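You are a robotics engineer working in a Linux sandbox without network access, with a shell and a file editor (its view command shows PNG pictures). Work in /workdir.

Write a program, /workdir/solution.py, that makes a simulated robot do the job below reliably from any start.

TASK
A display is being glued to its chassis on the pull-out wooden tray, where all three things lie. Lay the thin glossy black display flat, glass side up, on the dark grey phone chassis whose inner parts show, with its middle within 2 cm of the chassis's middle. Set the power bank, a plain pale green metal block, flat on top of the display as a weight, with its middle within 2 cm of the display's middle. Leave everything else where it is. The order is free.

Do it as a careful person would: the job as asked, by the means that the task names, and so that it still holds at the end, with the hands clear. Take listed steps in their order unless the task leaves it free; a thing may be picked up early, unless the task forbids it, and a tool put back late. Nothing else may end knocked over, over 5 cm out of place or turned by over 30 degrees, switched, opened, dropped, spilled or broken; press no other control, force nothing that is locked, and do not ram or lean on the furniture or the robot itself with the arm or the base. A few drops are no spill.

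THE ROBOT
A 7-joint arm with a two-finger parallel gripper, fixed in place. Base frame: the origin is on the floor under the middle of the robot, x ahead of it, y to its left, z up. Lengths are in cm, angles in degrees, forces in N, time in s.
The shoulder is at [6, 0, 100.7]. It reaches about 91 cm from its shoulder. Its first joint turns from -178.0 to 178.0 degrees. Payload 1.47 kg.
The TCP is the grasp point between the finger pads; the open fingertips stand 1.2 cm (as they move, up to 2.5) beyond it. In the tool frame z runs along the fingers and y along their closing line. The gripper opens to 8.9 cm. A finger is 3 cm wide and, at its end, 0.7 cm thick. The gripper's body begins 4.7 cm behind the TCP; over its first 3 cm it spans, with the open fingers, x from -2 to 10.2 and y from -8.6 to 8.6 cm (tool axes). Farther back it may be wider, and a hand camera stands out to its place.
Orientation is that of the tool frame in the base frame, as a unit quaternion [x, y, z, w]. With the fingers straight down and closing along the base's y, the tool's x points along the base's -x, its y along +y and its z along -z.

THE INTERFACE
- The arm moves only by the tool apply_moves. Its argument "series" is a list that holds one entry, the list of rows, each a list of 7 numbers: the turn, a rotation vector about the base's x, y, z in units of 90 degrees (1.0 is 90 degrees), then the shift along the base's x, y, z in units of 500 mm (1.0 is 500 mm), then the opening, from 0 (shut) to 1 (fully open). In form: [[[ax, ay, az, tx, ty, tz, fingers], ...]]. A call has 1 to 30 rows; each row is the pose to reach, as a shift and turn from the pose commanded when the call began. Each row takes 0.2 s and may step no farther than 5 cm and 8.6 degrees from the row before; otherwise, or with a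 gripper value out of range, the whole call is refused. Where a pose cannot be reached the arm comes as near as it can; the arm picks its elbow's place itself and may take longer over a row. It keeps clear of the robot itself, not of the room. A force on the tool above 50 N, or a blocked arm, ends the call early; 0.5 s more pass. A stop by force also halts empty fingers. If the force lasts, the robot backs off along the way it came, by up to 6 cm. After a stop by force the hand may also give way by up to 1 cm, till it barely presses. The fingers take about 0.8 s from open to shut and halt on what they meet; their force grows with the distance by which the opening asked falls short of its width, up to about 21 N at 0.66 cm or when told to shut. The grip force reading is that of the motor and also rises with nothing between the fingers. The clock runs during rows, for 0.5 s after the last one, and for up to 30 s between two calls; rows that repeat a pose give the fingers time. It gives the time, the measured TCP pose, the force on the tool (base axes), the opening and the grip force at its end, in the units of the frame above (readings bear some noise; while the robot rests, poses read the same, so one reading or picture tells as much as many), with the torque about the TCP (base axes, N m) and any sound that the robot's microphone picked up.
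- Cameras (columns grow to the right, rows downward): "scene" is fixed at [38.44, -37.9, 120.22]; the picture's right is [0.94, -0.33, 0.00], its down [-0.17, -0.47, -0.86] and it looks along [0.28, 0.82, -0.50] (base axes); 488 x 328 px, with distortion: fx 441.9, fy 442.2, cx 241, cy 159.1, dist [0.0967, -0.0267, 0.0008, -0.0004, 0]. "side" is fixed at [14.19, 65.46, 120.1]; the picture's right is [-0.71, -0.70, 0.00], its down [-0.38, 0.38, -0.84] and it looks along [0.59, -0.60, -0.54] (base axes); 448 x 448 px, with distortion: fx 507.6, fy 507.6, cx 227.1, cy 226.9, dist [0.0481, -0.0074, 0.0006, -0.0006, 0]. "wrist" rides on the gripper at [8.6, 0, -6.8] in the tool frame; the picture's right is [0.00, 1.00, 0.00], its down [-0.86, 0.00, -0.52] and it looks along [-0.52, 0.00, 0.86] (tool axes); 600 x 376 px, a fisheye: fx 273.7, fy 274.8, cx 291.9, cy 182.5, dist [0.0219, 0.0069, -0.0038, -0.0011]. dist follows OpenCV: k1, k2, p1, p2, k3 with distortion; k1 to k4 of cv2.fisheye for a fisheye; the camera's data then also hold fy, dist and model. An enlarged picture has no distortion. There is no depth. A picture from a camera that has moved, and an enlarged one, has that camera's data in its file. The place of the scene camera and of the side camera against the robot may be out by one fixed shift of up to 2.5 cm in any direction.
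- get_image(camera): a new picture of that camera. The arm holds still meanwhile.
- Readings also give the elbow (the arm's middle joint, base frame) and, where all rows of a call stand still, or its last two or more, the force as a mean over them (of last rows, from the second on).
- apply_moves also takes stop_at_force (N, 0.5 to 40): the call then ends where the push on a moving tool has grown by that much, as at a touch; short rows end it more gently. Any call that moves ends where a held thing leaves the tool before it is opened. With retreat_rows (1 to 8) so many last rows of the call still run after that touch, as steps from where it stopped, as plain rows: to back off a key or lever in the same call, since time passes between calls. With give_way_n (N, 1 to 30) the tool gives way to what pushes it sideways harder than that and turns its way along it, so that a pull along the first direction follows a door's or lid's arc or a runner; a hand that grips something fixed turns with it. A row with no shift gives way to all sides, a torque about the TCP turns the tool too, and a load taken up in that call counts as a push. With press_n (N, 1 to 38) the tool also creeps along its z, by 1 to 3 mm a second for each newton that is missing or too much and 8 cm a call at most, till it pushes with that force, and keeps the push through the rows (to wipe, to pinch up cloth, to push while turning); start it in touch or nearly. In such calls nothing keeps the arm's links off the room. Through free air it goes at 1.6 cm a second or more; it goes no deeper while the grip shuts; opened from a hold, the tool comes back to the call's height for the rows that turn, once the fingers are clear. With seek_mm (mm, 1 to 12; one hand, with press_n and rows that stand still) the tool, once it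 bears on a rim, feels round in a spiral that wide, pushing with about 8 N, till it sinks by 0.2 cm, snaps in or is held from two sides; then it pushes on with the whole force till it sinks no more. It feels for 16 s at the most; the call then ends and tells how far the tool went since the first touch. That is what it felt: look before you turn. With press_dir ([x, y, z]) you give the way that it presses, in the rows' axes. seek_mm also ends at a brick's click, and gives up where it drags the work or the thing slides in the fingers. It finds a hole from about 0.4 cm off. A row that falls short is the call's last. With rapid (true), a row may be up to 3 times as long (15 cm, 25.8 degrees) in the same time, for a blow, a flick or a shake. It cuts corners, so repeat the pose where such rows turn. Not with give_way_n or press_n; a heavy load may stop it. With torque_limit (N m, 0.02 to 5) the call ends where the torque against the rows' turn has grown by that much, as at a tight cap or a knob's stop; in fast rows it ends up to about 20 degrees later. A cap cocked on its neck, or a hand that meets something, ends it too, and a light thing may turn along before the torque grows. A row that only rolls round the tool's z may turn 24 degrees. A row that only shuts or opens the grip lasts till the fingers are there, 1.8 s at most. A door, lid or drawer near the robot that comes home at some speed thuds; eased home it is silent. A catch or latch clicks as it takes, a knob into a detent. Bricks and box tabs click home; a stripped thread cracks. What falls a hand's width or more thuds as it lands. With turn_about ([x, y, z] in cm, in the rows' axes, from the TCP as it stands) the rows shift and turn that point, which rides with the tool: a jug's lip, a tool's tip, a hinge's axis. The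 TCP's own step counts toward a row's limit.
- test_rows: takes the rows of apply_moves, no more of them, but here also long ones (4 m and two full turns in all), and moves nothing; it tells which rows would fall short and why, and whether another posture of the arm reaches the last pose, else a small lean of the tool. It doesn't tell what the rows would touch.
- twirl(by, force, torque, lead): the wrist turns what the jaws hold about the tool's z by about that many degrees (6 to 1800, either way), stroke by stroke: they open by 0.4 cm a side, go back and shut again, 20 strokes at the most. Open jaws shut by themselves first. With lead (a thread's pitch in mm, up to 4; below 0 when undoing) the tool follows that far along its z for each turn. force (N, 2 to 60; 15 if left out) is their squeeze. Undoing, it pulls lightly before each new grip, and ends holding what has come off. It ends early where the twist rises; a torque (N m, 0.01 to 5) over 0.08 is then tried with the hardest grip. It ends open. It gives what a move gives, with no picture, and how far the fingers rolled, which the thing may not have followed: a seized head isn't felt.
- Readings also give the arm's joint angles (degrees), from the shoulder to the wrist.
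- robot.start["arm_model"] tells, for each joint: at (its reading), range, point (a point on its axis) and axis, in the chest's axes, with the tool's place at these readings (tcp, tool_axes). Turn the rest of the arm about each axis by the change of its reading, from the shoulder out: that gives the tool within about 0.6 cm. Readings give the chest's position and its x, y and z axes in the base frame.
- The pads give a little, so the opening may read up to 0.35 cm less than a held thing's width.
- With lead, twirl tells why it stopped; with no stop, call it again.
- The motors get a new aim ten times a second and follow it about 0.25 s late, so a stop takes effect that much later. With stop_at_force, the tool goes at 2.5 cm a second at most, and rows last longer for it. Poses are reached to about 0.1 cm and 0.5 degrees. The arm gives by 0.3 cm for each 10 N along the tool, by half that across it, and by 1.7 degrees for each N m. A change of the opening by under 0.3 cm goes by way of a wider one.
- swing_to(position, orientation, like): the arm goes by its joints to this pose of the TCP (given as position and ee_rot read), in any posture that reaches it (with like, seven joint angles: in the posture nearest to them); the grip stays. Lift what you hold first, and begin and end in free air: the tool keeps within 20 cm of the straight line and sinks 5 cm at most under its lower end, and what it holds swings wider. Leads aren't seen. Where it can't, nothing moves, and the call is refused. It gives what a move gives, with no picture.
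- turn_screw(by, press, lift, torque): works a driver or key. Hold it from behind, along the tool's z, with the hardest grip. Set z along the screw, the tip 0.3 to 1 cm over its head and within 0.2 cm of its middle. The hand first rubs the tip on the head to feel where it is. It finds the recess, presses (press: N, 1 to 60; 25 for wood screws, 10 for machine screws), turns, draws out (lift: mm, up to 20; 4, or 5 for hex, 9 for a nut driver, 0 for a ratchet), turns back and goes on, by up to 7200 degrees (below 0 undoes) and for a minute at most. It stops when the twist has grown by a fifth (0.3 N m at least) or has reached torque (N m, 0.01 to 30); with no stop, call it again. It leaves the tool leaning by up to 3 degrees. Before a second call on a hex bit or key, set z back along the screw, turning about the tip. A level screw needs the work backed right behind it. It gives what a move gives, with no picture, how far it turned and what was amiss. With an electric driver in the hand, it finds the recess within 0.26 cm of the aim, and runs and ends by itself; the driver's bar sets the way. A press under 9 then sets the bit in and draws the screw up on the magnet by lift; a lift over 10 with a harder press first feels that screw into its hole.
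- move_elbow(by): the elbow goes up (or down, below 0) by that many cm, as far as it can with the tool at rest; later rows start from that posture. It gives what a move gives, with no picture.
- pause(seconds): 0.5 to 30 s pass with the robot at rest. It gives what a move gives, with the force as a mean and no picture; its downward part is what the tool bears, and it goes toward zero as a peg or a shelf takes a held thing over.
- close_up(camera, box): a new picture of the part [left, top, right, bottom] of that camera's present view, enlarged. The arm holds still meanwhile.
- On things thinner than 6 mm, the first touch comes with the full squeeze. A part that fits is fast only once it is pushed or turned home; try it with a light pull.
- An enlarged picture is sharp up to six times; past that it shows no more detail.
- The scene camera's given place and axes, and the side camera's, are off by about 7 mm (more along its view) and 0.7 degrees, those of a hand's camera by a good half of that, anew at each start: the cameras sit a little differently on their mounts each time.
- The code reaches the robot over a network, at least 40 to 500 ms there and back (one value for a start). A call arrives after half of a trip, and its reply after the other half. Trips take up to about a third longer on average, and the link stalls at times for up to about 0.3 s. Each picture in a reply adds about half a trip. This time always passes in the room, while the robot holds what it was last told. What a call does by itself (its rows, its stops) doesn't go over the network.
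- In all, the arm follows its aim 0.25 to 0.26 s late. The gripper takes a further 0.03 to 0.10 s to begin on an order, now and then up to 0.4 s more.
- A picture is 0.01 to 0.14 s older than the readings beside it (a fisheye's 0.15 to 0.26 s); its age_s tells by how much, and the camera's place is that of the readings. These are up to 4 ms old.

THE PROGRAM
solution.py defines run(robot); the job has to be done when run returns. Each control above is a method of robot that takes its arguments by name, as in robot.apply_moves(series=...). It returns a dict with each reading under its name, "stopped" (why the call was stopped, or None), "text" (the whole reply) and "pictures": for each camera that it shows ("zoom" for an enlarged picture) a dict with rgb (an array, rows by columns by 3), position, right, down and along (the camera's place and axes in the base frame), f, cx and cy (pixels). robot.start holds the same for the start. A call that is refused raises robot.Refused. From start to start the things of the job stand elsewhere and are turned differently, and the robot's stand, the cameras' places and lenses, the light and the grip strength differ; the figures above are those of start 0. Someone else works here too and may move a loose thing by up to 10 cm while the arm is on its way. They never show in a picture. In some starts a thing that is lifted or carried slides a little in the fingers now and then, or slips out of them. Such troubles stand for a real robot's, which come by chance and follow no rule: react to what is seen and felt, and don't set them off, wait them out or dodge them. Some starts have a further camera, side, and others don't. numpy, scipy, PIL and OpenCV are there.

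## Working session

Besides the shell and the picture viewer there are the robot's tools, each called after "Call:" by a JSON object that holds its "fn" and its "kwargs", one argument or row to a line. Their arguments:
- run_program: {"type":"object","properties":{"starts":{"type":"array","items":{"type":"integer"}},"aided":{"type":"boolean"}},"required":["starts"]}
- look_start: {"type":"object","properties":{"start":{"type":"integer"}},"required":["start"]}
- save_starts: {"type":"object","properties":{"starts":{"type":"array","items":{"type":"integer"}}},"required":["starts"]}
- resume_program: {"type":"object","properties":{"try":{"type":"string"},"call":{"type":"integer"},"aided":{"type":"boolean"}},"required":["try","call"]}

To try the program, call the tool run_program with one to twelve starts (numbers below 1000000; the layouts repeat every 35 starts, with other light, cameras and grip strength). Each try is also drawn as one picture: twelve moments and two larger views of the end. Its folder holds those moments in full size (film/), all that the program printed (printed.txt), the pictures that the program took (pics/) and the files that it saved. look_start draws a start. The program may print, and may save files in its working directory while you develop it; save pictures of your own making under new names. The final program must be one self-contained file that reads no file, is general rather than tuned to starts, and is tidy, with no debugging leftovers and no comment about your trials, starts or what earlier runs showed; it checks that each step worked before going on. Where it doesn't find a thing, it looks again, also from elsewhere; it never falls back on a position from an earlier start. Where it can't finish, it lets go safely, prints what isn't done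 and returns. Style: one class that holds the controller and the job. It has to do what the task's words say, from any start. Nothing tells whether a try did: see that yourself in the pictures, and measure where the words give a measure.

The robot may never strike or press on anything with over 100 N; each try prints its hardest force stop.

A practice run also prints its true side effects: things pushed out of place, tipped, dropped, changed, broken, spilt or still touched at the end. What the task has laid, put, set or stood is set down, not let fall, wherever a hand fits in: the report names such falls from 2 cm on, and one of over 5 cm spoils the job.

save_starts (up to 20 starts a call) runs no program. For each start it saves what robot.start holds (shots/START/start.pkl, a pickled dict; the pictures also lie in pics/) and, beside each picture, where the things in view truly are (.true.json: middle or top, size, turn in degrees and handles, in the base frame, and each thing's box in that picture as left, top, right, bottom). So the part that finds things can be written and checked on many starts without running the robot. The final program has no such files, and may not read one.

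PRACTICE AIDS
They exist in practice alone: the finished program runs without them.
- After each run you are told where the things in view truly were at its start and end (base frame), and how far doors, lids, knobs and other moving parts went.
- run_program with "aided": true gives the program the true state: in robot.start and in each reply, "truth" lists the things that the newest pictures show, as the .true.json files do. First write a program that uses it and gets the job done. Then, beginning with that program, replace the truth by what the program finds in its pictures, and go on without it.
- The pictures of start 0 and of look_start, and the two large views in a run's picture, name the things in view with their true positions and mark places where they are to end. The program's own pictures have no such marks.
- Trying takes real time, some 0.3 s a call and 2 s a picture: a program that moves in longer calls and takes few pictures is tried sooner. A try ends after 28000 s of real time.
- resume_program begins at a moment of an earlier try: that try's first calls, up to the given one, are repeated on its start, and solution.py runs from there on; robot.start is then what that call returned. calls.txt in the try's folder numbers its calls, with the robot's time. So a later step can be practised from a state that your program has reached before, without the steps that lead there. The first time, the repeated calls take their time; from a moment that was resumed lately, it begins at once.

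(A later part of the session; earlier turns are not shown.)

```bash
cd /workdir/dev && cat stacker.py
```

```text
"""Lay the display on the phone chassis and weigh it down with the power bank.

Lengths are in cm, angles in degrees, forces in N. The job is worked out in the tray's frame:
x runs inward from the inner face of the front lip, y to the left, z up from the tray's floor.
"""
from collections import namedtuple
from itertools import product

import cv2
import numpy as np
from numpy.linalg import norm
from scipy.optimize import linprog
from scipy.spatial.transform import Rotation

# A thing's pose is that of the middle of its underside, with x along its length.
Pose = namedtuple('Pose', 'position rotation')
# The fingertips go beside a thing down to low_grip over its underside, and must get below high_grip.
Kind = namedtuple('Kind', 'name length width height low_grip high_grip')
# Where the fingertips' lowest corner meets a thing (in the thing's axes), and the hand's lean.
Grip = namedtuple('Grip', 'offset shift level pitch')
Plan = namedtuple('Plan', 'thing grip route')
Fit = namedtuple('Fit', 'pose score visible')
View = namedtuple('View', 'picture colours position axes hand_parts')

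CHASSIS = Kind('chassis', 14.8, 6.8, 0.7, None, None)
DISPLAY = Kind('display', 12.0, 6.2, 0.3, -0.2, 0.17)
BANK = Kind('power bank', 10.4, 6.2, 1.1, 0.55, 0.9)
STACK = (CHASSIS, DISPLAY, BANK)

# The workplace.
ROUGH_TRAY_HEIGHT, ROUGH_TRAY_COLOUR = 67.0, (195, 175, 150)
TRAY_DEPTH = 25.0       # what lies farther in is out of reach under the counter
TRAY_HALF_WIDTH = 31.5
LIP_WIDTH, LIP_HEIGHT = 1.2, 1.4
HAND_DEPTH = 19.5       # the counter's face, less a margin
TURNING_DEPTHS = (9.0, 13.0)    # a thing is swung round in front of the clutter
CARRY_HEIGHT = 1.9

# The robot.
UP = np.array([0.0, 0.0, 1.0])
FINGERS_DOWN = Rotation.from_quat([0, 1, 0, 0])
UPPER_ARM, FOREARM, FOREARM_SKEW, WRIST_OFFSET, HAND_LENGTH = 29.77, 35.12, 12.75, 7.6, 24.7
FULL_OPENING, CLEAR_OPENING, HOLD_OPENING, PRESS_OPENING = 8.89, 7.1, 5.3, 3.0
FINGER_WIDTH, FINGER_THICKNESS = 3.0, 0.7
TIP_REACH = ((0.0, 3.0, 5.88, 6.4, 6.86, 7.57, 8.89), (2.46, 2.46, 2.14, 2.03, 1.89, 1.70, 1.23))
TIP_SIGHT = np.array([-0.61, 0.0, 0.79])    # from the wrist camera toward the shut fingertips
HAND_CORNERS = np.array([corner for box in (
    ((-1.5, 1.5), (-4.6, 4.6), (-3.0, 2.2)),
    ((-1.5, 1.5), (-8.6, 8.6), (-8.0, -3.0)),
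    ((-2.5, 2.5), (-5.5, 5.5), (-15.0, -4.7)),
    ((-5.5, -3.0), (-2.0, 2.0), (-12.0, -8.3)),
    ((8.0, 10.8), (-1.2, 1.2), (-9.0, -6.0)),
    ((-5.0, 5.0), (-5.0, 5.0), (-25.0, -15.0))) for corner in product(*box)])
PITCHES = (0, 8, 12, 16, 20, 24, 28)
TIP_CLEARANCE = 0.16    # the fingertips come forward as they close
TOUCH_FORCE, PRESS_FORCE = 3.0, 6.0

# The job.
SEATED_DISTANCE, SEATED_ANGLE, ALLOWED_DISTANCE = 1.3, 12.0, 1.8
ROUNDS = 16
EDGE_INSET = 0.07       # rounded edges make things look a little smaller
GOOD_FIT, UNSEEN_EDGE, EXPECTED_BONUS = 0.52, 0.48, 0.15
VIEWPOINTS = ((2.5, 0, 25), (4, 14, 20), (4, -14, 20), (9, 0, 15), (9, 18, 14), (-4, 8, 18), (2.5, -22, 25))


class Stacker:
    """Finds the three things with the wrist camera and stacks them, checking every step."""

    def __init__(self, robot):
        self.robot = robot
        self.readings = robot.start
        self.opening = FULL_OPENING
        self.tray = Pose(UP * ROUGH_TRAY_HEIGHT, Rotation.identity())
        self.tray_colour = np.log(ROUGH_TRAY_COLOUR)
        self.tray_seen = False
        self.mount_error = np.zeros(3)
        self.view = None
        self.things = {}
        self.failed_grips = []
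        self.turned_back = 0

    # ----- The job -----

    def do_job(self):
        undone = 'the display is not on the chassis and the power bank is not on the display'
        ready = False
        for done_rounds in range(ROUNDS + 1):
            try:
                if not ready:
                    self.find_tray()
                    ready = True
                self.survey()
                kind, support = self.next_step(strict=done_rounds < ROUNDS - 4)
                if kind is None:
                    print('Done: the display lies on the chassis, with the power bank on top.')
                    return
                undone = f'the {kind.name} is not in place'
                if done_rounds < ROUNDS:
                    self.transfer(kind, support)
            except (RuntimeError, self.robot.Refused) as trouble:
                print(f'Trouble: {trouble}.')
                self.let_go()
        print(f'Not done: {undone}.')

    def next_step(self, strict):
        """What to move next and onto what (None: onto the bare tray); no thing if all is done."""
        distance = SEATED_DISTANCE if strict else ALLOWED_DISTANCE
        if DISPLAY not in self.things:
            return BANK, None
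        if not self.seated(DISPLAY, CHASSIS, distance):
            if self.overlap(BANK, DISPLAY, -0.3) or self.overlap(BANK, CHASSIS, -0.3):
                return BANK, None
            return DISPLAY, CHASSIS
        if not self.seated(BANK, DISPLAY, distance):
            return BANK, DISPLAY
        return None, None

    def seated(self, kind, support, distance):
        upper, lower = self.things[kind], self.things[support]
        skew = (self.heading(upper.rotation) - self.heading(lower.rotation) + 90) % 180 - 90
        return (norm((upper.position - lower.position)[:2]) < distance and abs(skew) < SEATED_ANGLE
                and abs(upper.position[2] - lower.position[2] - support.height) < 0.1)

    def transfer(self, kind, support):
        """Take a thing and set it on its support, or first draw it to where it can be taken."""
        targets = self.targets_on(support) if support else self.parking_places(kind)
        plan = self.plan_grip(kind, self.things[kind], targets)
        if plan:
            plan = self.close_in(kind, plan, targets)
        if not plan:
            self.drag(kind)
            return
        held = self.grasp(kind, plan)
        self.carry(kind, plan.route, held)
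        if support and self.turned_back < 2 and not self.chassis_stays(kind, held):
            self.turned_back += 1
            self.carry(kind, plan.route[::-1], held)
            self.set_down(kind, plan.thing, held)
            raise RuntimeError('the chassis is no longer where it was')
        end = plan.route[-1]
        rest = Pose(end.position * [1, 1, 0] + UP * targets[0].position[2], end.rotation)
        if self.set_down(kind, rest, held) < -0.2 and support:
            del self.things[support]
            raise RuntimeError(f'the {support.name} was not felt under the {kind.name}')

    def close_in(self, kind, plan, targets):
        """Bring the open fingers just over the thing, following it by sight."""
        for _ in range(4):
            self.move(self.backed(self.grip_pose(plan.thing, plan.grip, CLEAR_OPENING), 9.0), CLEAR_OPENING)
            seen = self.sight(kind)
            moved = norm(seen.position - plan.thing.position) > 1.5
            plan = self.plan_grip(kind, seen, targets)
            if not plan:
                return None
            if moved:
                continue
            hover = self.backed(self.grip_pose(plan.thing, plan.grip, CLEAR_OPENING), 2.6)
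            if self.move(hover, step=1.0, stop_at_force=2 * TOUCH_FORCE):
                raise RuntimeError(f'the hand met something on its way to the {kind.name}')
            seen = self.alike(self.sight(kind), plan.thing)
            if norm(seen.position - plan.thing.position) < 0.8:
                return plan._replace(thing=seen)
            plan = self.plan_grip(kind, seen, targets)
            self.move(self.backed(self.tcp, 6.0))
            if not plan:
                return None
        raise RuntimeError(f'the {kind.name} does not stay in one place')

    def grasp(self, kind, plan):
        """Feel the way down beside the thing and grip it; gives the hand's pose on the thing."""
        def at_level(level):
            return self.grip_pose(plan.thing, plan.grip._replace(level=level), CLEAR_OPENING)
        self.move(at_level(kind.height + 0.9), step=0.5)
        self.move(at_level(plan.grip.level - 0.35), step=0.2, stop_at_force=TOUCH_FORCE)
        felt = (self.tcp.position - at_level(0.0).position) @ plan.thing.rotation.apply(UP)
        self.failed_grips.append(self.tcp.position)
        if felt > kind.high_grip:
            raise RuntimeError(f'a finger found no room beside the {kind.name}')
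        self.move(at_level(max(plan.grip.level, felt + 0.03)), step=0.5)
        self.set_opening(HOLD_OPENING)
        if not self.holds(kind):
            raise RuntimeError(f'the fingers did not close on the {kind.name}')
        held = self.compose(self.inverse(plan.thing), self.tcp)
        return Pose(held.position * [1, 0, 1], held.rotation)

    def carry(self, kind, route, held):
        """Lift the held thing, see that it came along, and take it low over the tray along the route."""
        start = self.compose(self.tcp, self.inverse(held))
        lifted = Pose(start.position * [1, 1, 0] + UP * route[0].position[2], route[0].rotation)
        for leg in ([start, lifted], [lifted, *route[1:]]):
            stopped = self.follow([self.compose(pose, held) for before, after in zip(leg, leg[1:])
                                   for pose in self.path(before, after, 1.5, 5.0)])
            self.things[kind] = self.compose(self.tcp, self.inverse(held))
            if not self.holds(kind):
                raise RuntimeError(f'the {kind.name} slipped out of the fingers')
            if stopped:
                raise RuntimeError(f'the {kind.name} met something on its way')
        self.failed_grips.clear()

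    def chassis_stays(self, kind, held):
        """Whether what shows of the chassis past the held thing is where it was."""
        self.look()
        fit = self.locate(CHASSIS, [self.block(kind, self.things[kind], 0.4)])
        return bool(fit) and norm(fit.pose.position - self.things[CHASSIS].position) < 1.2

    def set_down(self, kind, rest, held):
        """Lower the held thing till it bears and let go; gives how far over the expected level that was."""
        hand = self.compose(rest, held)
        for height, step in ((0.7, 0.4), (-1.3, 0.15)):
            if self.move(Pose(hand.position + UP * height, hand.rotation), step=step, stop_at_force=TOUCH_FORCE):
                break
        else:
            raise RuntimeError(f'the {kind.name} found nothing to rest on')
        self.things[kind] = rest
        if not self.holds(kind):
            raise RuntimeError(f'the {kind.name} slipped out of the fingers')
        over = self.tcp.position[2] - hand.position[2]
        self.set_opening(CLEAR_OPENING)
        self.move(Pose(self.tcp.position + UP * 8.0, self.tcp.rotation), step=2.0)
        return over

    def drag(self, kind):
        """Draw a thing that the fingers cannot get round toward free space, by its top."""
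        self.failed_grips.clear()
        thing = self.things[kind]
        rest, shift = self.plan_press(kind, thing), self.way_out(kind, thing)
        self.move(self.backed(rest, 6.0), PRESS_OPENING)
        self.move(self.backed(rest, 1.5), step=1.0, stop_at_force=2 * TOUCH_FORCE)
        if not self.move(self.backed(rest, -0.4), step=0.2, stop_at_force=TOUCH_FORCE):
            raise RuntimeError(f'the fingers missed the top of the {kind.name}')
        goal = Pose(self.tcp.position + shift, self.tcp.rotation)
        poses = [self.tcp] * 4 + self.path(self.tcp, goal, 0.25)
        self.readings = self.robot.apply_moves(series=[self.rows(poses)], press_n=PRESS_FORCE, press_dir=[0, 0, -1])
        self.things[kind] = Pose(thing.position + shift, thing.rotation)
        self.move(self.backed(self.tcp, 8.0), step=2.0)

    def let_go(self):
        """Set down whatever is held, right where it is, open the fingers and take the hand up."""
        try:
            if self.opening == HOLD_OPENING:
                if self.readings['opening'] > HOLD_OPENING + 0.3:
                    self.move(Pose(self.tcp.position * [1, 1, 0] + UP, self.tcp.rotation),
                              step=0.2, stop_at_force=TOUCH_FORCE)
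                opening = max(CLEAR_OPENING, self.readings['opening'] + 0.7)
                self.set_opening(opening)
                if self.readings['stopped']:
                    self.set_opening(opening)
            self.move(self.backed(self.tcp, max(0.0, 11.0 - self.tcp.position[2])), step=2.0)
        except (RuntimeError, self.robot.Refused) as trouble:
            print(f'Trouble: {trouble}.')

    def holds(self, kind):
        return kind.width - 0.5 < self.readings['opening'] < kind.width + 0.3

    # ----- Planning -----

    def targets_on(self, support):
        base = self.things[support]
        return self.both_ways(Pose(base.position + UP * support.height, self.yaw(self.heading(base.rotation))))

    def parking_places(self, kind):
        """The nearest places on the bare tray with room for a thing and for the fingers."""
        here = self.things[kind].position
        places = [Pose(np.array([x, y, 0.0]), self.yaw(heading))
                  for x, heading in ((5.5, 90), (7.5, 0)) for y in np.arange(-26.0, 27.0)]
        places.sort(key=lambda place: 100 * self.clutter(self.footprint(kind, place, 1.8)).mean()
                    + 0.2 * norm(place.position - here))
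        return places[:3]

    def plan_grip(self, kind, thing, targets):
        """The best grip with room for the fingers, from which a target can be reached."""
        if len(self.failed_grips) >= 2:
            return None
        last = kind.length / 2 - (0.55 if kind is DISPLAY else 1.8)
        options = []
        for way, offset, shift, pitch in product(self.both_ways(thing), np.linspace(-last, last, 15),
                                                 (0.0, -0.2, 0.2), PITCHES):
            grip = Grip(offset, shift, 0.0, pitch)
            pose = self.grip_pose(way, grip, CLEAR_OPENING)
            if self.depth(pose) > HAND_DEPTH or not self.within_reach(pose):
                continue
            tips = self.fingertips(pose)
            floor = (self.ground(tips, kind, 0.15) - tips[:, 2]).max()
            if floor > kind.high_grip - 0.05:
                continue
            grip = grip._replace(level=max(kind.low_grip, floor + TIP_CLEARANCE))
            unknown = self.clutter(tips * [1, 1, 0]) & (self.ground(tips, None, 0.3) == 0)
            cost = ((0.25 if kind is DISPLAY else 0.8) * abs(offset) + 0.05 * pitch + 3 * abs(shift) + 3 * grip.level
                    + 0.004 * self.heading(way.rotation) + 4 * unknown.mean()
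                    + 5 * sum(norm(pose.position - spot) < 2.5 for spot in self.failed_grips))
            options.append((cost, way, grip))
        for _, way, grip in sorted(options, key=lambda option: option[0]):
            for target in targets:
                route = self.plan_route(kind, way, grip, target)
                if route:
                    return Plan(way, grip, route)
< truncated lines 298-576 >
...e of the lip's length."""
        along = np.arange(-55.0, 55.0, 0.5)
        wood = [np.clip(-self.tones(np.stack(np.broadcast_arrays(x, along, LIP_HEIGHT), -1))[1] / 0.35, 0, 1)
                for x in (-0.6, 0.6)]
        width = np.ones(round(4 * TRAY_HALF_WIDTH))
        middle = along[np.convolve(np.nan_to_num(wood[0] - wood[1]), width, 'same').argmax()]
        self.set_frame(self.compose(self.tray, Pose(np.array([0.0, middle, 0.0]), Rotation.identity())))

    def set_frame(self, frame):
        self.tray, self.tray_seen = frame, True
        self.adopt(self.view.picture)

    def feel_tray(self):
        """Touch the tray where it is barest to learn its level."""
        grid = np.moveaxis(np.mgrid[-1:15:0.5, -34:34:0.5, 0:1][..., 0], 0, -1)
        taken = grid[cv2.medianBlur(np.uint8(self.clutter(grid)), 3) > 0]
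        spot = max((np.array([x, y, 0.0]) for x in (5.0, 7.0, 9.0) for y in np.arange(-24.0, 25.0)),
                   key=lambda spot: norm(taken - spot, axis=1).min(initial=20.0))
        self.move(Pose(spot + UP * 7.0, FINGERS_DOWN), 0.0)
        self.check_bare(spot)
        if not self.move(Pose(spot - UP, FINGERS_DOWN), step=0.3, stop_at_force=TOUCH_FORCE):
            raise RuntimeError('the tray was not felt')
        level = self.tcp.position[2] - np.interp(0.0, *TIP_REACH)
        self.move(self.backed(self.tcp, 2.0), step=1.0)
        self.check_bare(spot)
        self.check_mount()
        self.tray = Pose(self.tray.position + UP * level, self.tray.rotation)

    def check_bare(self, spot):
        self.look()
        if self.clutter(spot + np.mgrid[-2:2:9j, -1.5:1.5:7j, 0:1].reshape(3, -1).T).mean() > 0.15:
            raise RuntimeError('something lies where the tray was to be felt')

    def check_scale(self):
        """Correct the camera's distance by how large the chassis looks."""
        chassis, error = self.locate(CHASSIS), self.mount_error
        if not chassis:
            return

        def fit(shift):
            self.mount_error = error + shift * TIP_SIGHT
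            self.adopt(self.view.picture)
            return self.refine(CHASSIS, chassis.pose, []).score
        shifts = np.arange(-1.8, 1.9, 0.2)
        scores = np.array([fit(shift) for shift in shifts])
        fit(np.average(shifts, weights=np.exp(30 * scores)))

    def check_mount(self):
        """Correct the camera's place by where the shut fingertips show against the bare tray."""
        hand, tip = self.tcp, np.array([FINGER_WIDTH / 2, 0.0, np.interp(0.0, *TIP_REACH)])
        across = np.array([0.0, 1.0, 0.0])
        beyond = np.cross(across, TIP_SIGHT)
        side, end = np.mgrid[-2.4:2.41:0.03, -1.8:1.81:0.03]
        bright = self.tones(hand.position + hand.rotation.apply(
            (tip + side[..., None] * across + end[..., None] * beyond).reshape(-1, 3)).reshape(*side.shape, 3))[0]
        finger = np.float32(bright < (np.nanpercentile(bright, 5) + np.nanpercentile(bright, 70)) / 2)
        shape = np.float32((np.abs(side) < FINGER_THICKNESS) & (end < 0))[40:-40, 40:-40]
        match = cv2.matchTemplate(finger, shape, cv2.TM_SQDIFF) / shape.size
        if not match.min() < 0.1:
            raise RuntimeError('the fingertips are not to be seen')
        off_side, off_end = (np.array(np.unravel_index(match.argmin(), match.shape)) - 40) * 0.03
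        self.mount_error -= off_side * across + off_end * beyond

    def survey(self):
        """Find the three things, from as many places as it takes; the display may lie hidden under the bank."""
        found = {}
        for viewpoint in VIEWPOINTS:
            self.go_to_viewpoint(*viewpoint)
            self.look()
            self.pick_out(found)
            if len(found) == len(STACK):
                return
        self.things = {kind: self.things[kind] for kind in found}
        if BANK not in found or CHASSIS not in found or not self.overlap(BANK, CHASSIS, 0.0):
            raise RuntimeError('not to be seen: ' + ', '.join(kind.name for kind in STACK if kind not in found))

    def pick_out(self, found):
        """Add what the view shows to the things found. Each may hide or bear another, so it is gone over twice."""
        wanted = [kind for kind in STACK if kind not in found]
        for kind in [kind for kind in (BANK, CHASSIS, DISPLAY, CHASSIS, BANK) if kind in wanted]:
            fit = self.locate(kind, self.blocks_over(kind, found))
            if fit:
                found[kind] = self.things[kind] = fit.pose

    def blocks_over(self, kind, poses):
        return [self.block(other, poses[other], 0.15) for other in STACK[STACK.index(kind) + 1:] if other in poses]

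    @staticmethod
    def block(kind, pose, margin):
        half = np.array([kind.length / 2 + margin, kind.width / 2 + margin, 0.0])
        return pose, -half, half + UP * kind.height

    def sight(self, kind):
        """Where a thing lies now, by a new picture."""
        self.look()
        fit = self.locate(kind, self.blocks_over(kind, self.things))
        if not fit:
            raise RuntimeError(f'the {kind.name} is no longer in sight')
        self.things[kind] = fit.pose
        return fit.pose

    # ----- Seeing -----

    def look(self):
        self.adopt(self.robot.get_image(camera='wrist')['pictures']['wrist'])

    def adopt(self, picture):
        """Make a picture of the wrist camera, taken from where the hand is, the present view."""
        hand, gap = self.tcp, self.readings['opening'] / 2
        reach = np.interp(2 * gap, *TIP_REACH)
        parts = [(hand, (-3.0, -6.0, -15.0), (2.4, 6.0, -4.2))]
        for pose in (hand, Pose(hand.position, hand.rotation * self.yaw(180))):
            parts += [(pose, (-1.8, gap - 0.2, -3.0), (1.8, gap + 1.2, reach + 0.3)),
                      (pose, (-1.5, gap, -6.0), (1.5, gap + 4.0, reach - 2.8))]
        colours = np.log(cv2.GaussianBlur(np.float32(picture['rgb']), (0, 0), 0.6) + 8)
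        self.view = View(picture, colours, self.in_tray(picture['position']) + hand.rotation.apply(self.mount_error),
                         self.tray.rotation.inv().apply([picture[axis] for axis in ('right', 'down', 'along')]), parts)

    def sample(self, points):
        """The logarithm of the colour in which each point is seen; not a number outside the picture."""
        picture = self.view.picture
        x, y, z = np.moveaxis((points - self.view.position) @ self.view.axes.T, -1, 0)
        radius = np.hypot(x, y) + 1e-9
        angle = np.arctan2(radius, z)
        scale = angle * np.polyval([*picture['dist'][::-1], 1.0], angle ** 2) / radius
        columns = np.where(angle < np.radians(60), picture['cx'] + picture['f'] * x * scale, -9)
        rows = picture['cy'] + picture['fy'] * y * scale
        maps = [np.float32(pixels).reshape(-1, points.shape[-2]) for pixels in (columns, rows)]
        return cv2.remap(self.view.colours, *maps, cv2.INTER_LINEAR, borderValue=[np.nan] * 3).reshape(points.shape)

    def hidden(self, points, blocks=()):
        """Which points lie behind the hand, or behind one of these blocks (pose, low corner, high corner)."""
        hidden = np.zeros(points.shape[:-1], bool)
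        for pose, low, high in [*self.view.hand_parts, *blocks]:
            axes = pose.rotation.as_matrix()
            eye, rays = (self.view.position - pose.position) @ axes, (points - self.view.position) @ axes + 1e-9
            near, far = (low - eye) / rays, (high - eye) / rays
            enter, leave = np.minimum(near, far).max(axis=-1), np.maximum(near, far).min(axis=-1)
            hidden |= (enter < leave) & (leave > 0)
        return hidden

    def tones(self, points):
        """How much brighter, bluer and greener than the tray each point looks."""
        red, green, blue = np.moveaxis(self.sample(points) - self.tray_colour, -1, 0)
        return (red + green + blue) / 3, blue - red, green - red

    def clutter(self, points):
        """Which of these points are seen to be other than bare tray."""
        bright, blue, green = self.tones(points)
        return ((bright < -1.0) | (np.abs(blue) > 0.18) | (np.abs(green) > 0.12)) & ~self.hidden(points)

    def likeness(self, kind, points):
        """From 0 to 1, how much the colour at each point speaks for this kind of thing."""
        bright, blue, green = self.tones(points)
        if kind is BANK:
            return np.clip((green + blue - 0.42) / 0.25, 0, 1) * (green < 0.6) * (bright > -1.0)
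        dark = np.clip((-bright - 0.3) / 0.4, 0, 1) * (np.abs(green) < 0.35)
        mirrored = 0.7 * np.clip((blue - 0.1) / 0.15, 0, 1) * (green < 0.25)
        return np.maximum(dark, mirrored)

    def locate(self, kind, blocks=()):
        """The best fit of a thing in the view, if there is a good one; where it is expected, less will do."""
        expected = [self.things[kind]] if kind in self.things else []
        fits = []
        for guess in expected + self.propose(kind, blocks):
            fit = self.refine(kind, guess, blocks)
            if any(norm((fit.pose.position - pose.position)[:2]) < 0.8 for pose in expected) and fit.visible > 0.1:
                fit = fit._replace(score=fit.score + EXPECTED_BONUS)
            if fit.score > GOOD_FIT and self.on_tray(fit.pose.position):
                fits.append(fit)
        return max(fits, key=lambda fit: fit.score, default=None)

    def on_tray(self, points):
        within = (points[..., 0] > 0) & (points[..., 0] < TRAY_DEPTH) & (np.abs(points[..., 1]) < TRAY_HALF_WIDTH)
        return within | (not self.tray_seen)

    def propose(self, kind, blocks):
        """The places where a patch of a thing's size and colour stands out in the view from above."""
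        cell = 1 / 3
        xs, ys = (slice(-4, 34, cell), slice(-42, 42, cell)) if self.tray_seen else (slice(0, 95, cell), slice(-80, 80, cell))
        grid = np.moveaxis(np.mgrid[xs, ys, 0:1][..., 0], 0, -1) + UP * kind.height
        maps = [self.likeness(kind, grid)]
        if kind is DISPLAY:
            maps.append(np.clip((-self.tones(grid)[0] - 0.9) / 0.4, 0, 1))
        unseen = np.isnan(maps[0]) | self.hidden(grid, blocks)
        patch = np.moveaxis(np.mgrid[-28:29, -28:29, 0:1][..., 0], 0, -1) * cell
        kernels = []
        for angle in range(0, 180, 10):
            inner, outer = (self.covers(kind, Pose(np.zeros(3), self.yaw(angle)), patch, margin) for margin in (0, 1.0))
            kernels.append(np.float32(inner / inner.sum() - (outer & ~inner) / (outer & ~inner).sum()))
        guesses = []
        for values in maps:
            values = np.float32(np.where(unseen, 0.0, values - 0.4))
            answers = np.array([cv2.filter2D(values, -1, kernel) for kernel in kernels])
            best = answers.max(axis=0) * self.on_tray(grid)
            for _ in range(5):
                row, column = np.unravel_index(best.argmax(), best.shape)
                guesses.append(Pose(grid[row, column] * [1, 1, 0], self.yaw(10 * answers[:, row, column].argmax())))
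                best[max(0, row - 7):row + 8, max(0, column - 7):column + 8] = 0
        return guesses

    def refine(self, kind, pose, blocks):
        """Shift and turn a thing's outline onto the edges near it, and rate the outcome."""
        half = np.array([kind.length / 2, kind.width / 2, 0.0]) - EDGE_INSET * (1 - UP)
        normals = np.repeat([[1.0, 0, 0], [-1, 0, 0], [0, 1, 0], [0, -1, 0]], 20, axis=0)
        outline = normals * half + np.tile(np.linspace(-1, 1, 20), 4)[:, None] * np.abs(normals[:, [1, 0, 2]]) * (half - 0.7)
        levers = np.cross(outline, normals)[:, 2] / half[0]
        for grain in (0.1, 0.035):
            pose = self.at_rest(kind, pose)
            steps, slack = np.arange(-12, 13), np.arange(-round(0.14 / grain), round(0.14 / grain) + 1)
            contrast, seen = self.edge_profiles(kind, pose, outline, normals, np.arange(-30, 31) * grain, blocks)
            # By turn, side and outward shift: how well that side of the outline lies on an edge.
            picks = 30 + np.rint(np.outer(steps, levers)).astype(int)[..., None] + np.arange(-16, 17)
            picks = np.arange(len(outline))[:, None], picks
            sides = np.log(0.02 + np.where(seen, contrast, UNSEEN_EDGE)[picks].reshape(len(steps), 4, 20, -1).mean(axis=2))
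            # By turn, axis and shift: the same for two opposite sides, with some slack in the size.
            pairs = (sides[:, 0::2, 16 + slack[:, None] + steps] + sides[:, 1::2, 16 + slack[:, None] - steps]
                     - 0.4 * grain * np.abs(slack)[:, None]).max(axis=2) - 0.02 * grain * np.abs(steps)
            totals = pairs.max(axis=2).sum(axis=1) - 0.02 * grain * np.abs(steps)
            turn = totals.argmax()
            shift = np.append(steps[pairs[turn].argmax(axis=1)] * grain, 0.0)
            pose = self.compose(pose, Pose(shift, Rotation.from_rotvec(UP * steps[turn] * grain / half[0])))
        face = self.footprint(kind, pose, -0.4) + UP * kind.height
        alike, bright = self.likeness(kind, face), self.tones(face)[0]
        shown = np.isfinite(bright) & ~self.hidden(face, blocks)
        score = np.exp(totals[turn] / 4) * min(1.0, (alike[shown].sum() + 10) / (0.75 * shown.sum() + 10))
        if kind is DISPLAY:
            score *= min(1.0, ((bright[shown] < -1.0).sum() + 10) / (0.3 * shown.sum() + 10))
        return Fit(pose, score, (~self.hidden(pose.position + pose.rotation.apply(outline), blocks)
                                 & np.isfinite(contrast[:, 30])).mean())

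    def edge_profiles(self, kind, pose, outline, normals, offsets, blocks):
        """How much like the thing's edge the view looks at these offsets from each point of its outline."""
        eye = self.compose(self.inverse(pose), Pose(self.view.position, pose.rotation)).position
        # A dark thing's side that faces the camera belongs to its outline.
        facing = (((eye - outline) * normals).sum(axis=1) > 0) & (kind is not BANK)
        edge = outline + UP * kind.height * np.where(facing, 0.15, 1.0)[:, None]
        gap = max(offsets[1] - offsets[0], 0.08, 0.0045 * norm(eye))
        inner, outer = (pose.position + (edge[:, None] + normals[:, None] * (offsets + side * gap)[:, None])
                        @ pose.rotation.as_matrix().T for side in (-1, 1))
        bright, blue, green = np.subtract(self.tones(inner), self.tones(outer))
        step = {BANK: 1.5 * (green + blue), CHASSIS: -bright, DISPLAY: np.hypot(bright, 1.5 * blue)}[kind]
        step = np.maximum(step - 0.05, 0)
        seen = np.isfinite(step) & ~self.hidden(inner, blocks) & ~self.hidden(outer, blocks)
        if kind is DISPLAY and CHASSIS in self.things:
            # The chassis's own outline says nothing about the display.
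            chassis = self.things[CHASSIS]
            seen &= ~(self.hidden(inner, [self.block(CHASSIS, chassis, 0.05)])
                      & ~self.hidden(outer, [self.block(CHASSIS, chassis, -0.15)]))
        return step / np.hypot(step, 0.3), seen


def run(robot):
    Stacker(robot).do_job()
```

```bash
cd /workdir/dev && ls && cat wrap_truth.py && cat off.py data.py t_first.py t_log.py && ls ../runs
```

```text
cam.py
data.py
exp1.py
explore_base.py
lg.py
m.png
m_scene.png
m_side.png
m_wrist.png
mont.py
off.py
ov.png
ov.py
ov2.py
stacker.py
summ.py
summ2.py
t_bundle.py
t_crop.py
t_first.py
t_log.py
t_show.py
t_stats.py
wrap_truth.py

import pickle, time
NAMES={CHASSIS:'dark phone chassis',DISPLAY:'old display',BANK:'power bank'}
class Spy:
    def __init__(s,r): s.r=r; s.start=r.start; s.Refused=r.Refused; s.th={}; s.fresh={}; s.note(r.start)
    def note(s,k):
        s.last=k
        if k.get('truth') is not None:
            s.fresh={t['name']:t for t in k['truth']}; s.th.update(s.fresh)
        return k
    def __getattr__(s,n):
        f=getattr(s.r,n)
        return lambda **kw: s.note(f(**kw))
class Dev(Stacker):
    log=[]
    def true(s,kind):
        t=s.robot.th[NAMES[kind]]
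        p=Pose(s.in_tray(t['centre']), s.tray.rotation.inv()*s.yaw(t['yaw']+90))
        return s.at_rest(kind,p)
    def look(s):
        Stacker.look(s)
        import inspect
        s.log.append(dict(tag=inspect.stack()[1].function,picture=s.view.picture,truth={n:s.robot.th.get(n) for n in [*NAMES.values(),'pull-out tray']},fresh=list(s.robot.fresh),
             readings={k:v for k,v in s.readings.items() if k not in('truth','pictures','text')},tray=(s.tray.position,s.tray.rotation.as_quat()),cmd=s.opening,
             things={k.name:(v.position,v.rotation.as_quat()) for k,v in s.things.items()},mount=s.mount_error,tray_colour=s.tray_colour))
    def say(s,*a):
        print(f"{s.readings['time_s']:.0f}s",*a)
    def follow(s,poses,**kw):
        try:
            r=Stacker.follow(s,poses,**kw)
            if r and not kw: s.say('   stop',s.tcp.position.round(1),s.readings['stopped'][:60],s.readings['opening'])
            return r
        except RuntimeError:
            s.say('   short',s.readings['joint angles'],s.readings['text'][:300]); raise
    def grasp(s,kind,plan):
        s.say('grasp',kind.name,plan.thing.position.round(2),round(s.heading(plan.thing.rotation)),np.round(plan.grip,2),'J',np.round(s.readings['joint angles'])[4:])
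        try: h=Stacker.grasp(s,kind,plan)
        finally:
            tcp=s.tcp; s.say('   lvl',round((plan.thing.rotation.inv().apply(s.failed_grips[-1]-s.grip_pose(plan.thing,plan.grip._replace(level=0),CLEAR_OPENING).position))[2],2),'op',s.readings['opening'])
        return h
    def set_down(s,kind,support,plan,held):
        return Stacker.set_down(s,kind,support,plan,held)
    def drag(s,kind):
        s.say('drag',kind.name); return Stacker.drag(s,kind)
    def report(s):
        th=s.robot.th
        try:
            c,d,b=[np.array(th[NAMES[k]]['centre']) for k in (CHASSIS,DISPLAY,BANK)]
            s.say('RESULT d-c',(d-c).round(1),'b-d',(b-d).round(1),'tilt',[th[NAMES[k]]['tilt'] for k in (DISPLAY,BANK)],'level',s.tray.position[2].round(2),'cpu',round(time.process_time()))
        except KeyError: pass
        pickle.dump(s.log,open('log.pkl','wb'))
class Truth(Dev):
    def survey(s):
        s.go_to_viewpoint(2.5,0,25); s.look()
        for k in (CHASSIS,DISPLAY,BANK): s.things[k]=s.true(k)
    def sight(s,kind):
        s.look(); s.things[kind]=s.true(kind); return s.things[kind]
def run(robot):
    d=Truth(Spy(robot))
    try: d.do_job()
    finally: d.report()
import sys,pickle,time,types,numpy as np,cv2,glob
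sys.path.insert(0,'/workdir/dev')
from stacker import *
import cam
NAMES={CHASSIS:'dark phone chassis',DISPLAY:'old display',BANK:'power bank'}
def make(readings,start=None):
    r=types.SimpleNamespace(start=start or readings,Refused=KeyError); s=Stacker(r); s.readings=readings; return s
def true(s,kind,t):
    return s.at_rest(kind,Pose(s.in_tray(t['centre']), s.tray.rotation.inv()*s.yaw(t['yaw']+90)))
def err(s,p,t):
    p=s.alike(p,t); d=t.rotation.inv().apply(p.position-t.position); return d[0],d[1],s.heading(p.rotation*t.rotation.inv())
def from_log(e):
    s=make(e['readings']); s.tray=Pose(e['tray'][0],Rotation.from_quat(e['tray'][1])); s.tray_seen=s.tray_felt=True
    if e['tray_colour'] is not None: s.tray_colour=e['tray_colour']
    return s
def px(s,P):
    p=s.view.picture; q=dict(p,position=s.view.position,right=s.view.axes[0],down=s.view.axes[1],along=s.view.axes[2]); return cam.project(q,P)
def draw(s,im,kind,pose,col,S=1):
    c=np.array([[1,1],[1,-1],[-1,-1],[-1,1],[1,1]])*[kind.length/2,kind.width/2]
    P=np.vstack([np.linspace(a,b,8) for a,b in zip(c,c[1:])]); P=pose.position+pose.rotation.apply(np.column_stack([P,np.full(len(P),kind.height)]))
    cv2.polylines(im,[np.int32(((px(s,P)+.5)*S-.5)*16)],False,col,1,cv2.LINE_AA,4)
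from off import *
import os
def logs(pats):
    for pat in pats:
        for f in sorted(glob.glob(f'/workdir/runs/{pat}/log.pkl')): yield f.split('/')[-2],pickle.load(open(f,'rb'))
def views(log,tags=('survey','sight'),mount=None):
    for e in log:
        if e['tag'] in tags:
            s=from_log(e); s.mount_error=e['mount'] if mount is None else mount; s.adopt(e['picture']); T={}
            for k in STACK: s.things[k]=T[k]=true(s,k,e['truth'][NAMES[k]])
            yield e,s,T
from off import *
for k in range(20):
    st=cam.load(k); th=cam.truth(k); s=make(st); t=time.time()
    fits=[]; o=s.locate
    s.locate=lambda *a: (fits.append(o(*a)),fits[-1])[1]
    s.look=lambda: s.adopt(st['pictures']['wrist'])
    try: s.first_sight(); ok=True
    except AttributeError: ok=False
    c=np.array(th[NAMES[CHASSIS]]['centre'])
    print(k,ok,[float(round(f.score,2)) if f else None for f in fits],'ang',round(s.heading(s.tray.rotation),1),'chassis at',s.in_tray(c).round(1)[:2],round(time.time()-t,1))
from off import *
for f in sys.argv[1:]:
    log=pickle.load(open(f+'/log.pkl','rb')); print(f)
    cal=[e for e in log if e['tag'] in('find_tray','check_bare')][-1]
    s=from_log(cal); s.adopt(cal['picture']); s.check_mount(); m0=s.mount_error.copy()
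    e=log[[id(x) for x in log].index(id(cal))+1]; s=from_log(e); s.mount_error=m0; s.adopt(e['picture']); s.check_scale(); m=s.mount_error
    s.lay_frame(np.array([6.,0,0])); print('  mount',m0.round(2),m.round(2),'lip shift',from_log(e).in_tray(s.tray.position).round(2),round(s.heading(s.tray.rotation),1))
    for e in log:
        if e['tag'] not in('survey','sight','set_down'): continue
        s=from_log(e); s.mount_error=m; s.adopt(e['picture']); T={}
        for k in STACK: s.things[k]=T[k]=true(s,k,e['truth'][NAMES[k]])
        s.things={CHASSIS:T[CHASSIS]}; out=[]; t0=time.time()
        if e['tag']=='set_down': continue
        found={}
        for k in STACK[::-1]:
            if k is BANK: s.things[DISPLAY]=T[DISPLAY]
            if k is DISPLAY: del s.things[DISPLAY]
            fit=s.locate(k,s.blocks_over(k,found))
            if fit: found[k]=fit.pose; out.append(f"{k.name[:4]} {fit.score:.2f} v{fit.visible:.1f} ({' '.join(f'{x:5.2f}' for x in err(s,fit.pose,T[k]))})")
            else: out.append(f"{k.name[:4]} -".ljust(34))
        print(f"  {e['readings']['time_s']:5.0f} {e['tag']:6}",' | '.join(out),round(time.time()-t0,1))
002_start0
003_start0
004_start14
004_start6
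005_start2
006_start1
006_start4
006_start6
006_start7
007_start1
007_start6
008_start0
008_start11
008_start12
008_start14
008_start18
008_start4
008_start7
009_start14
```

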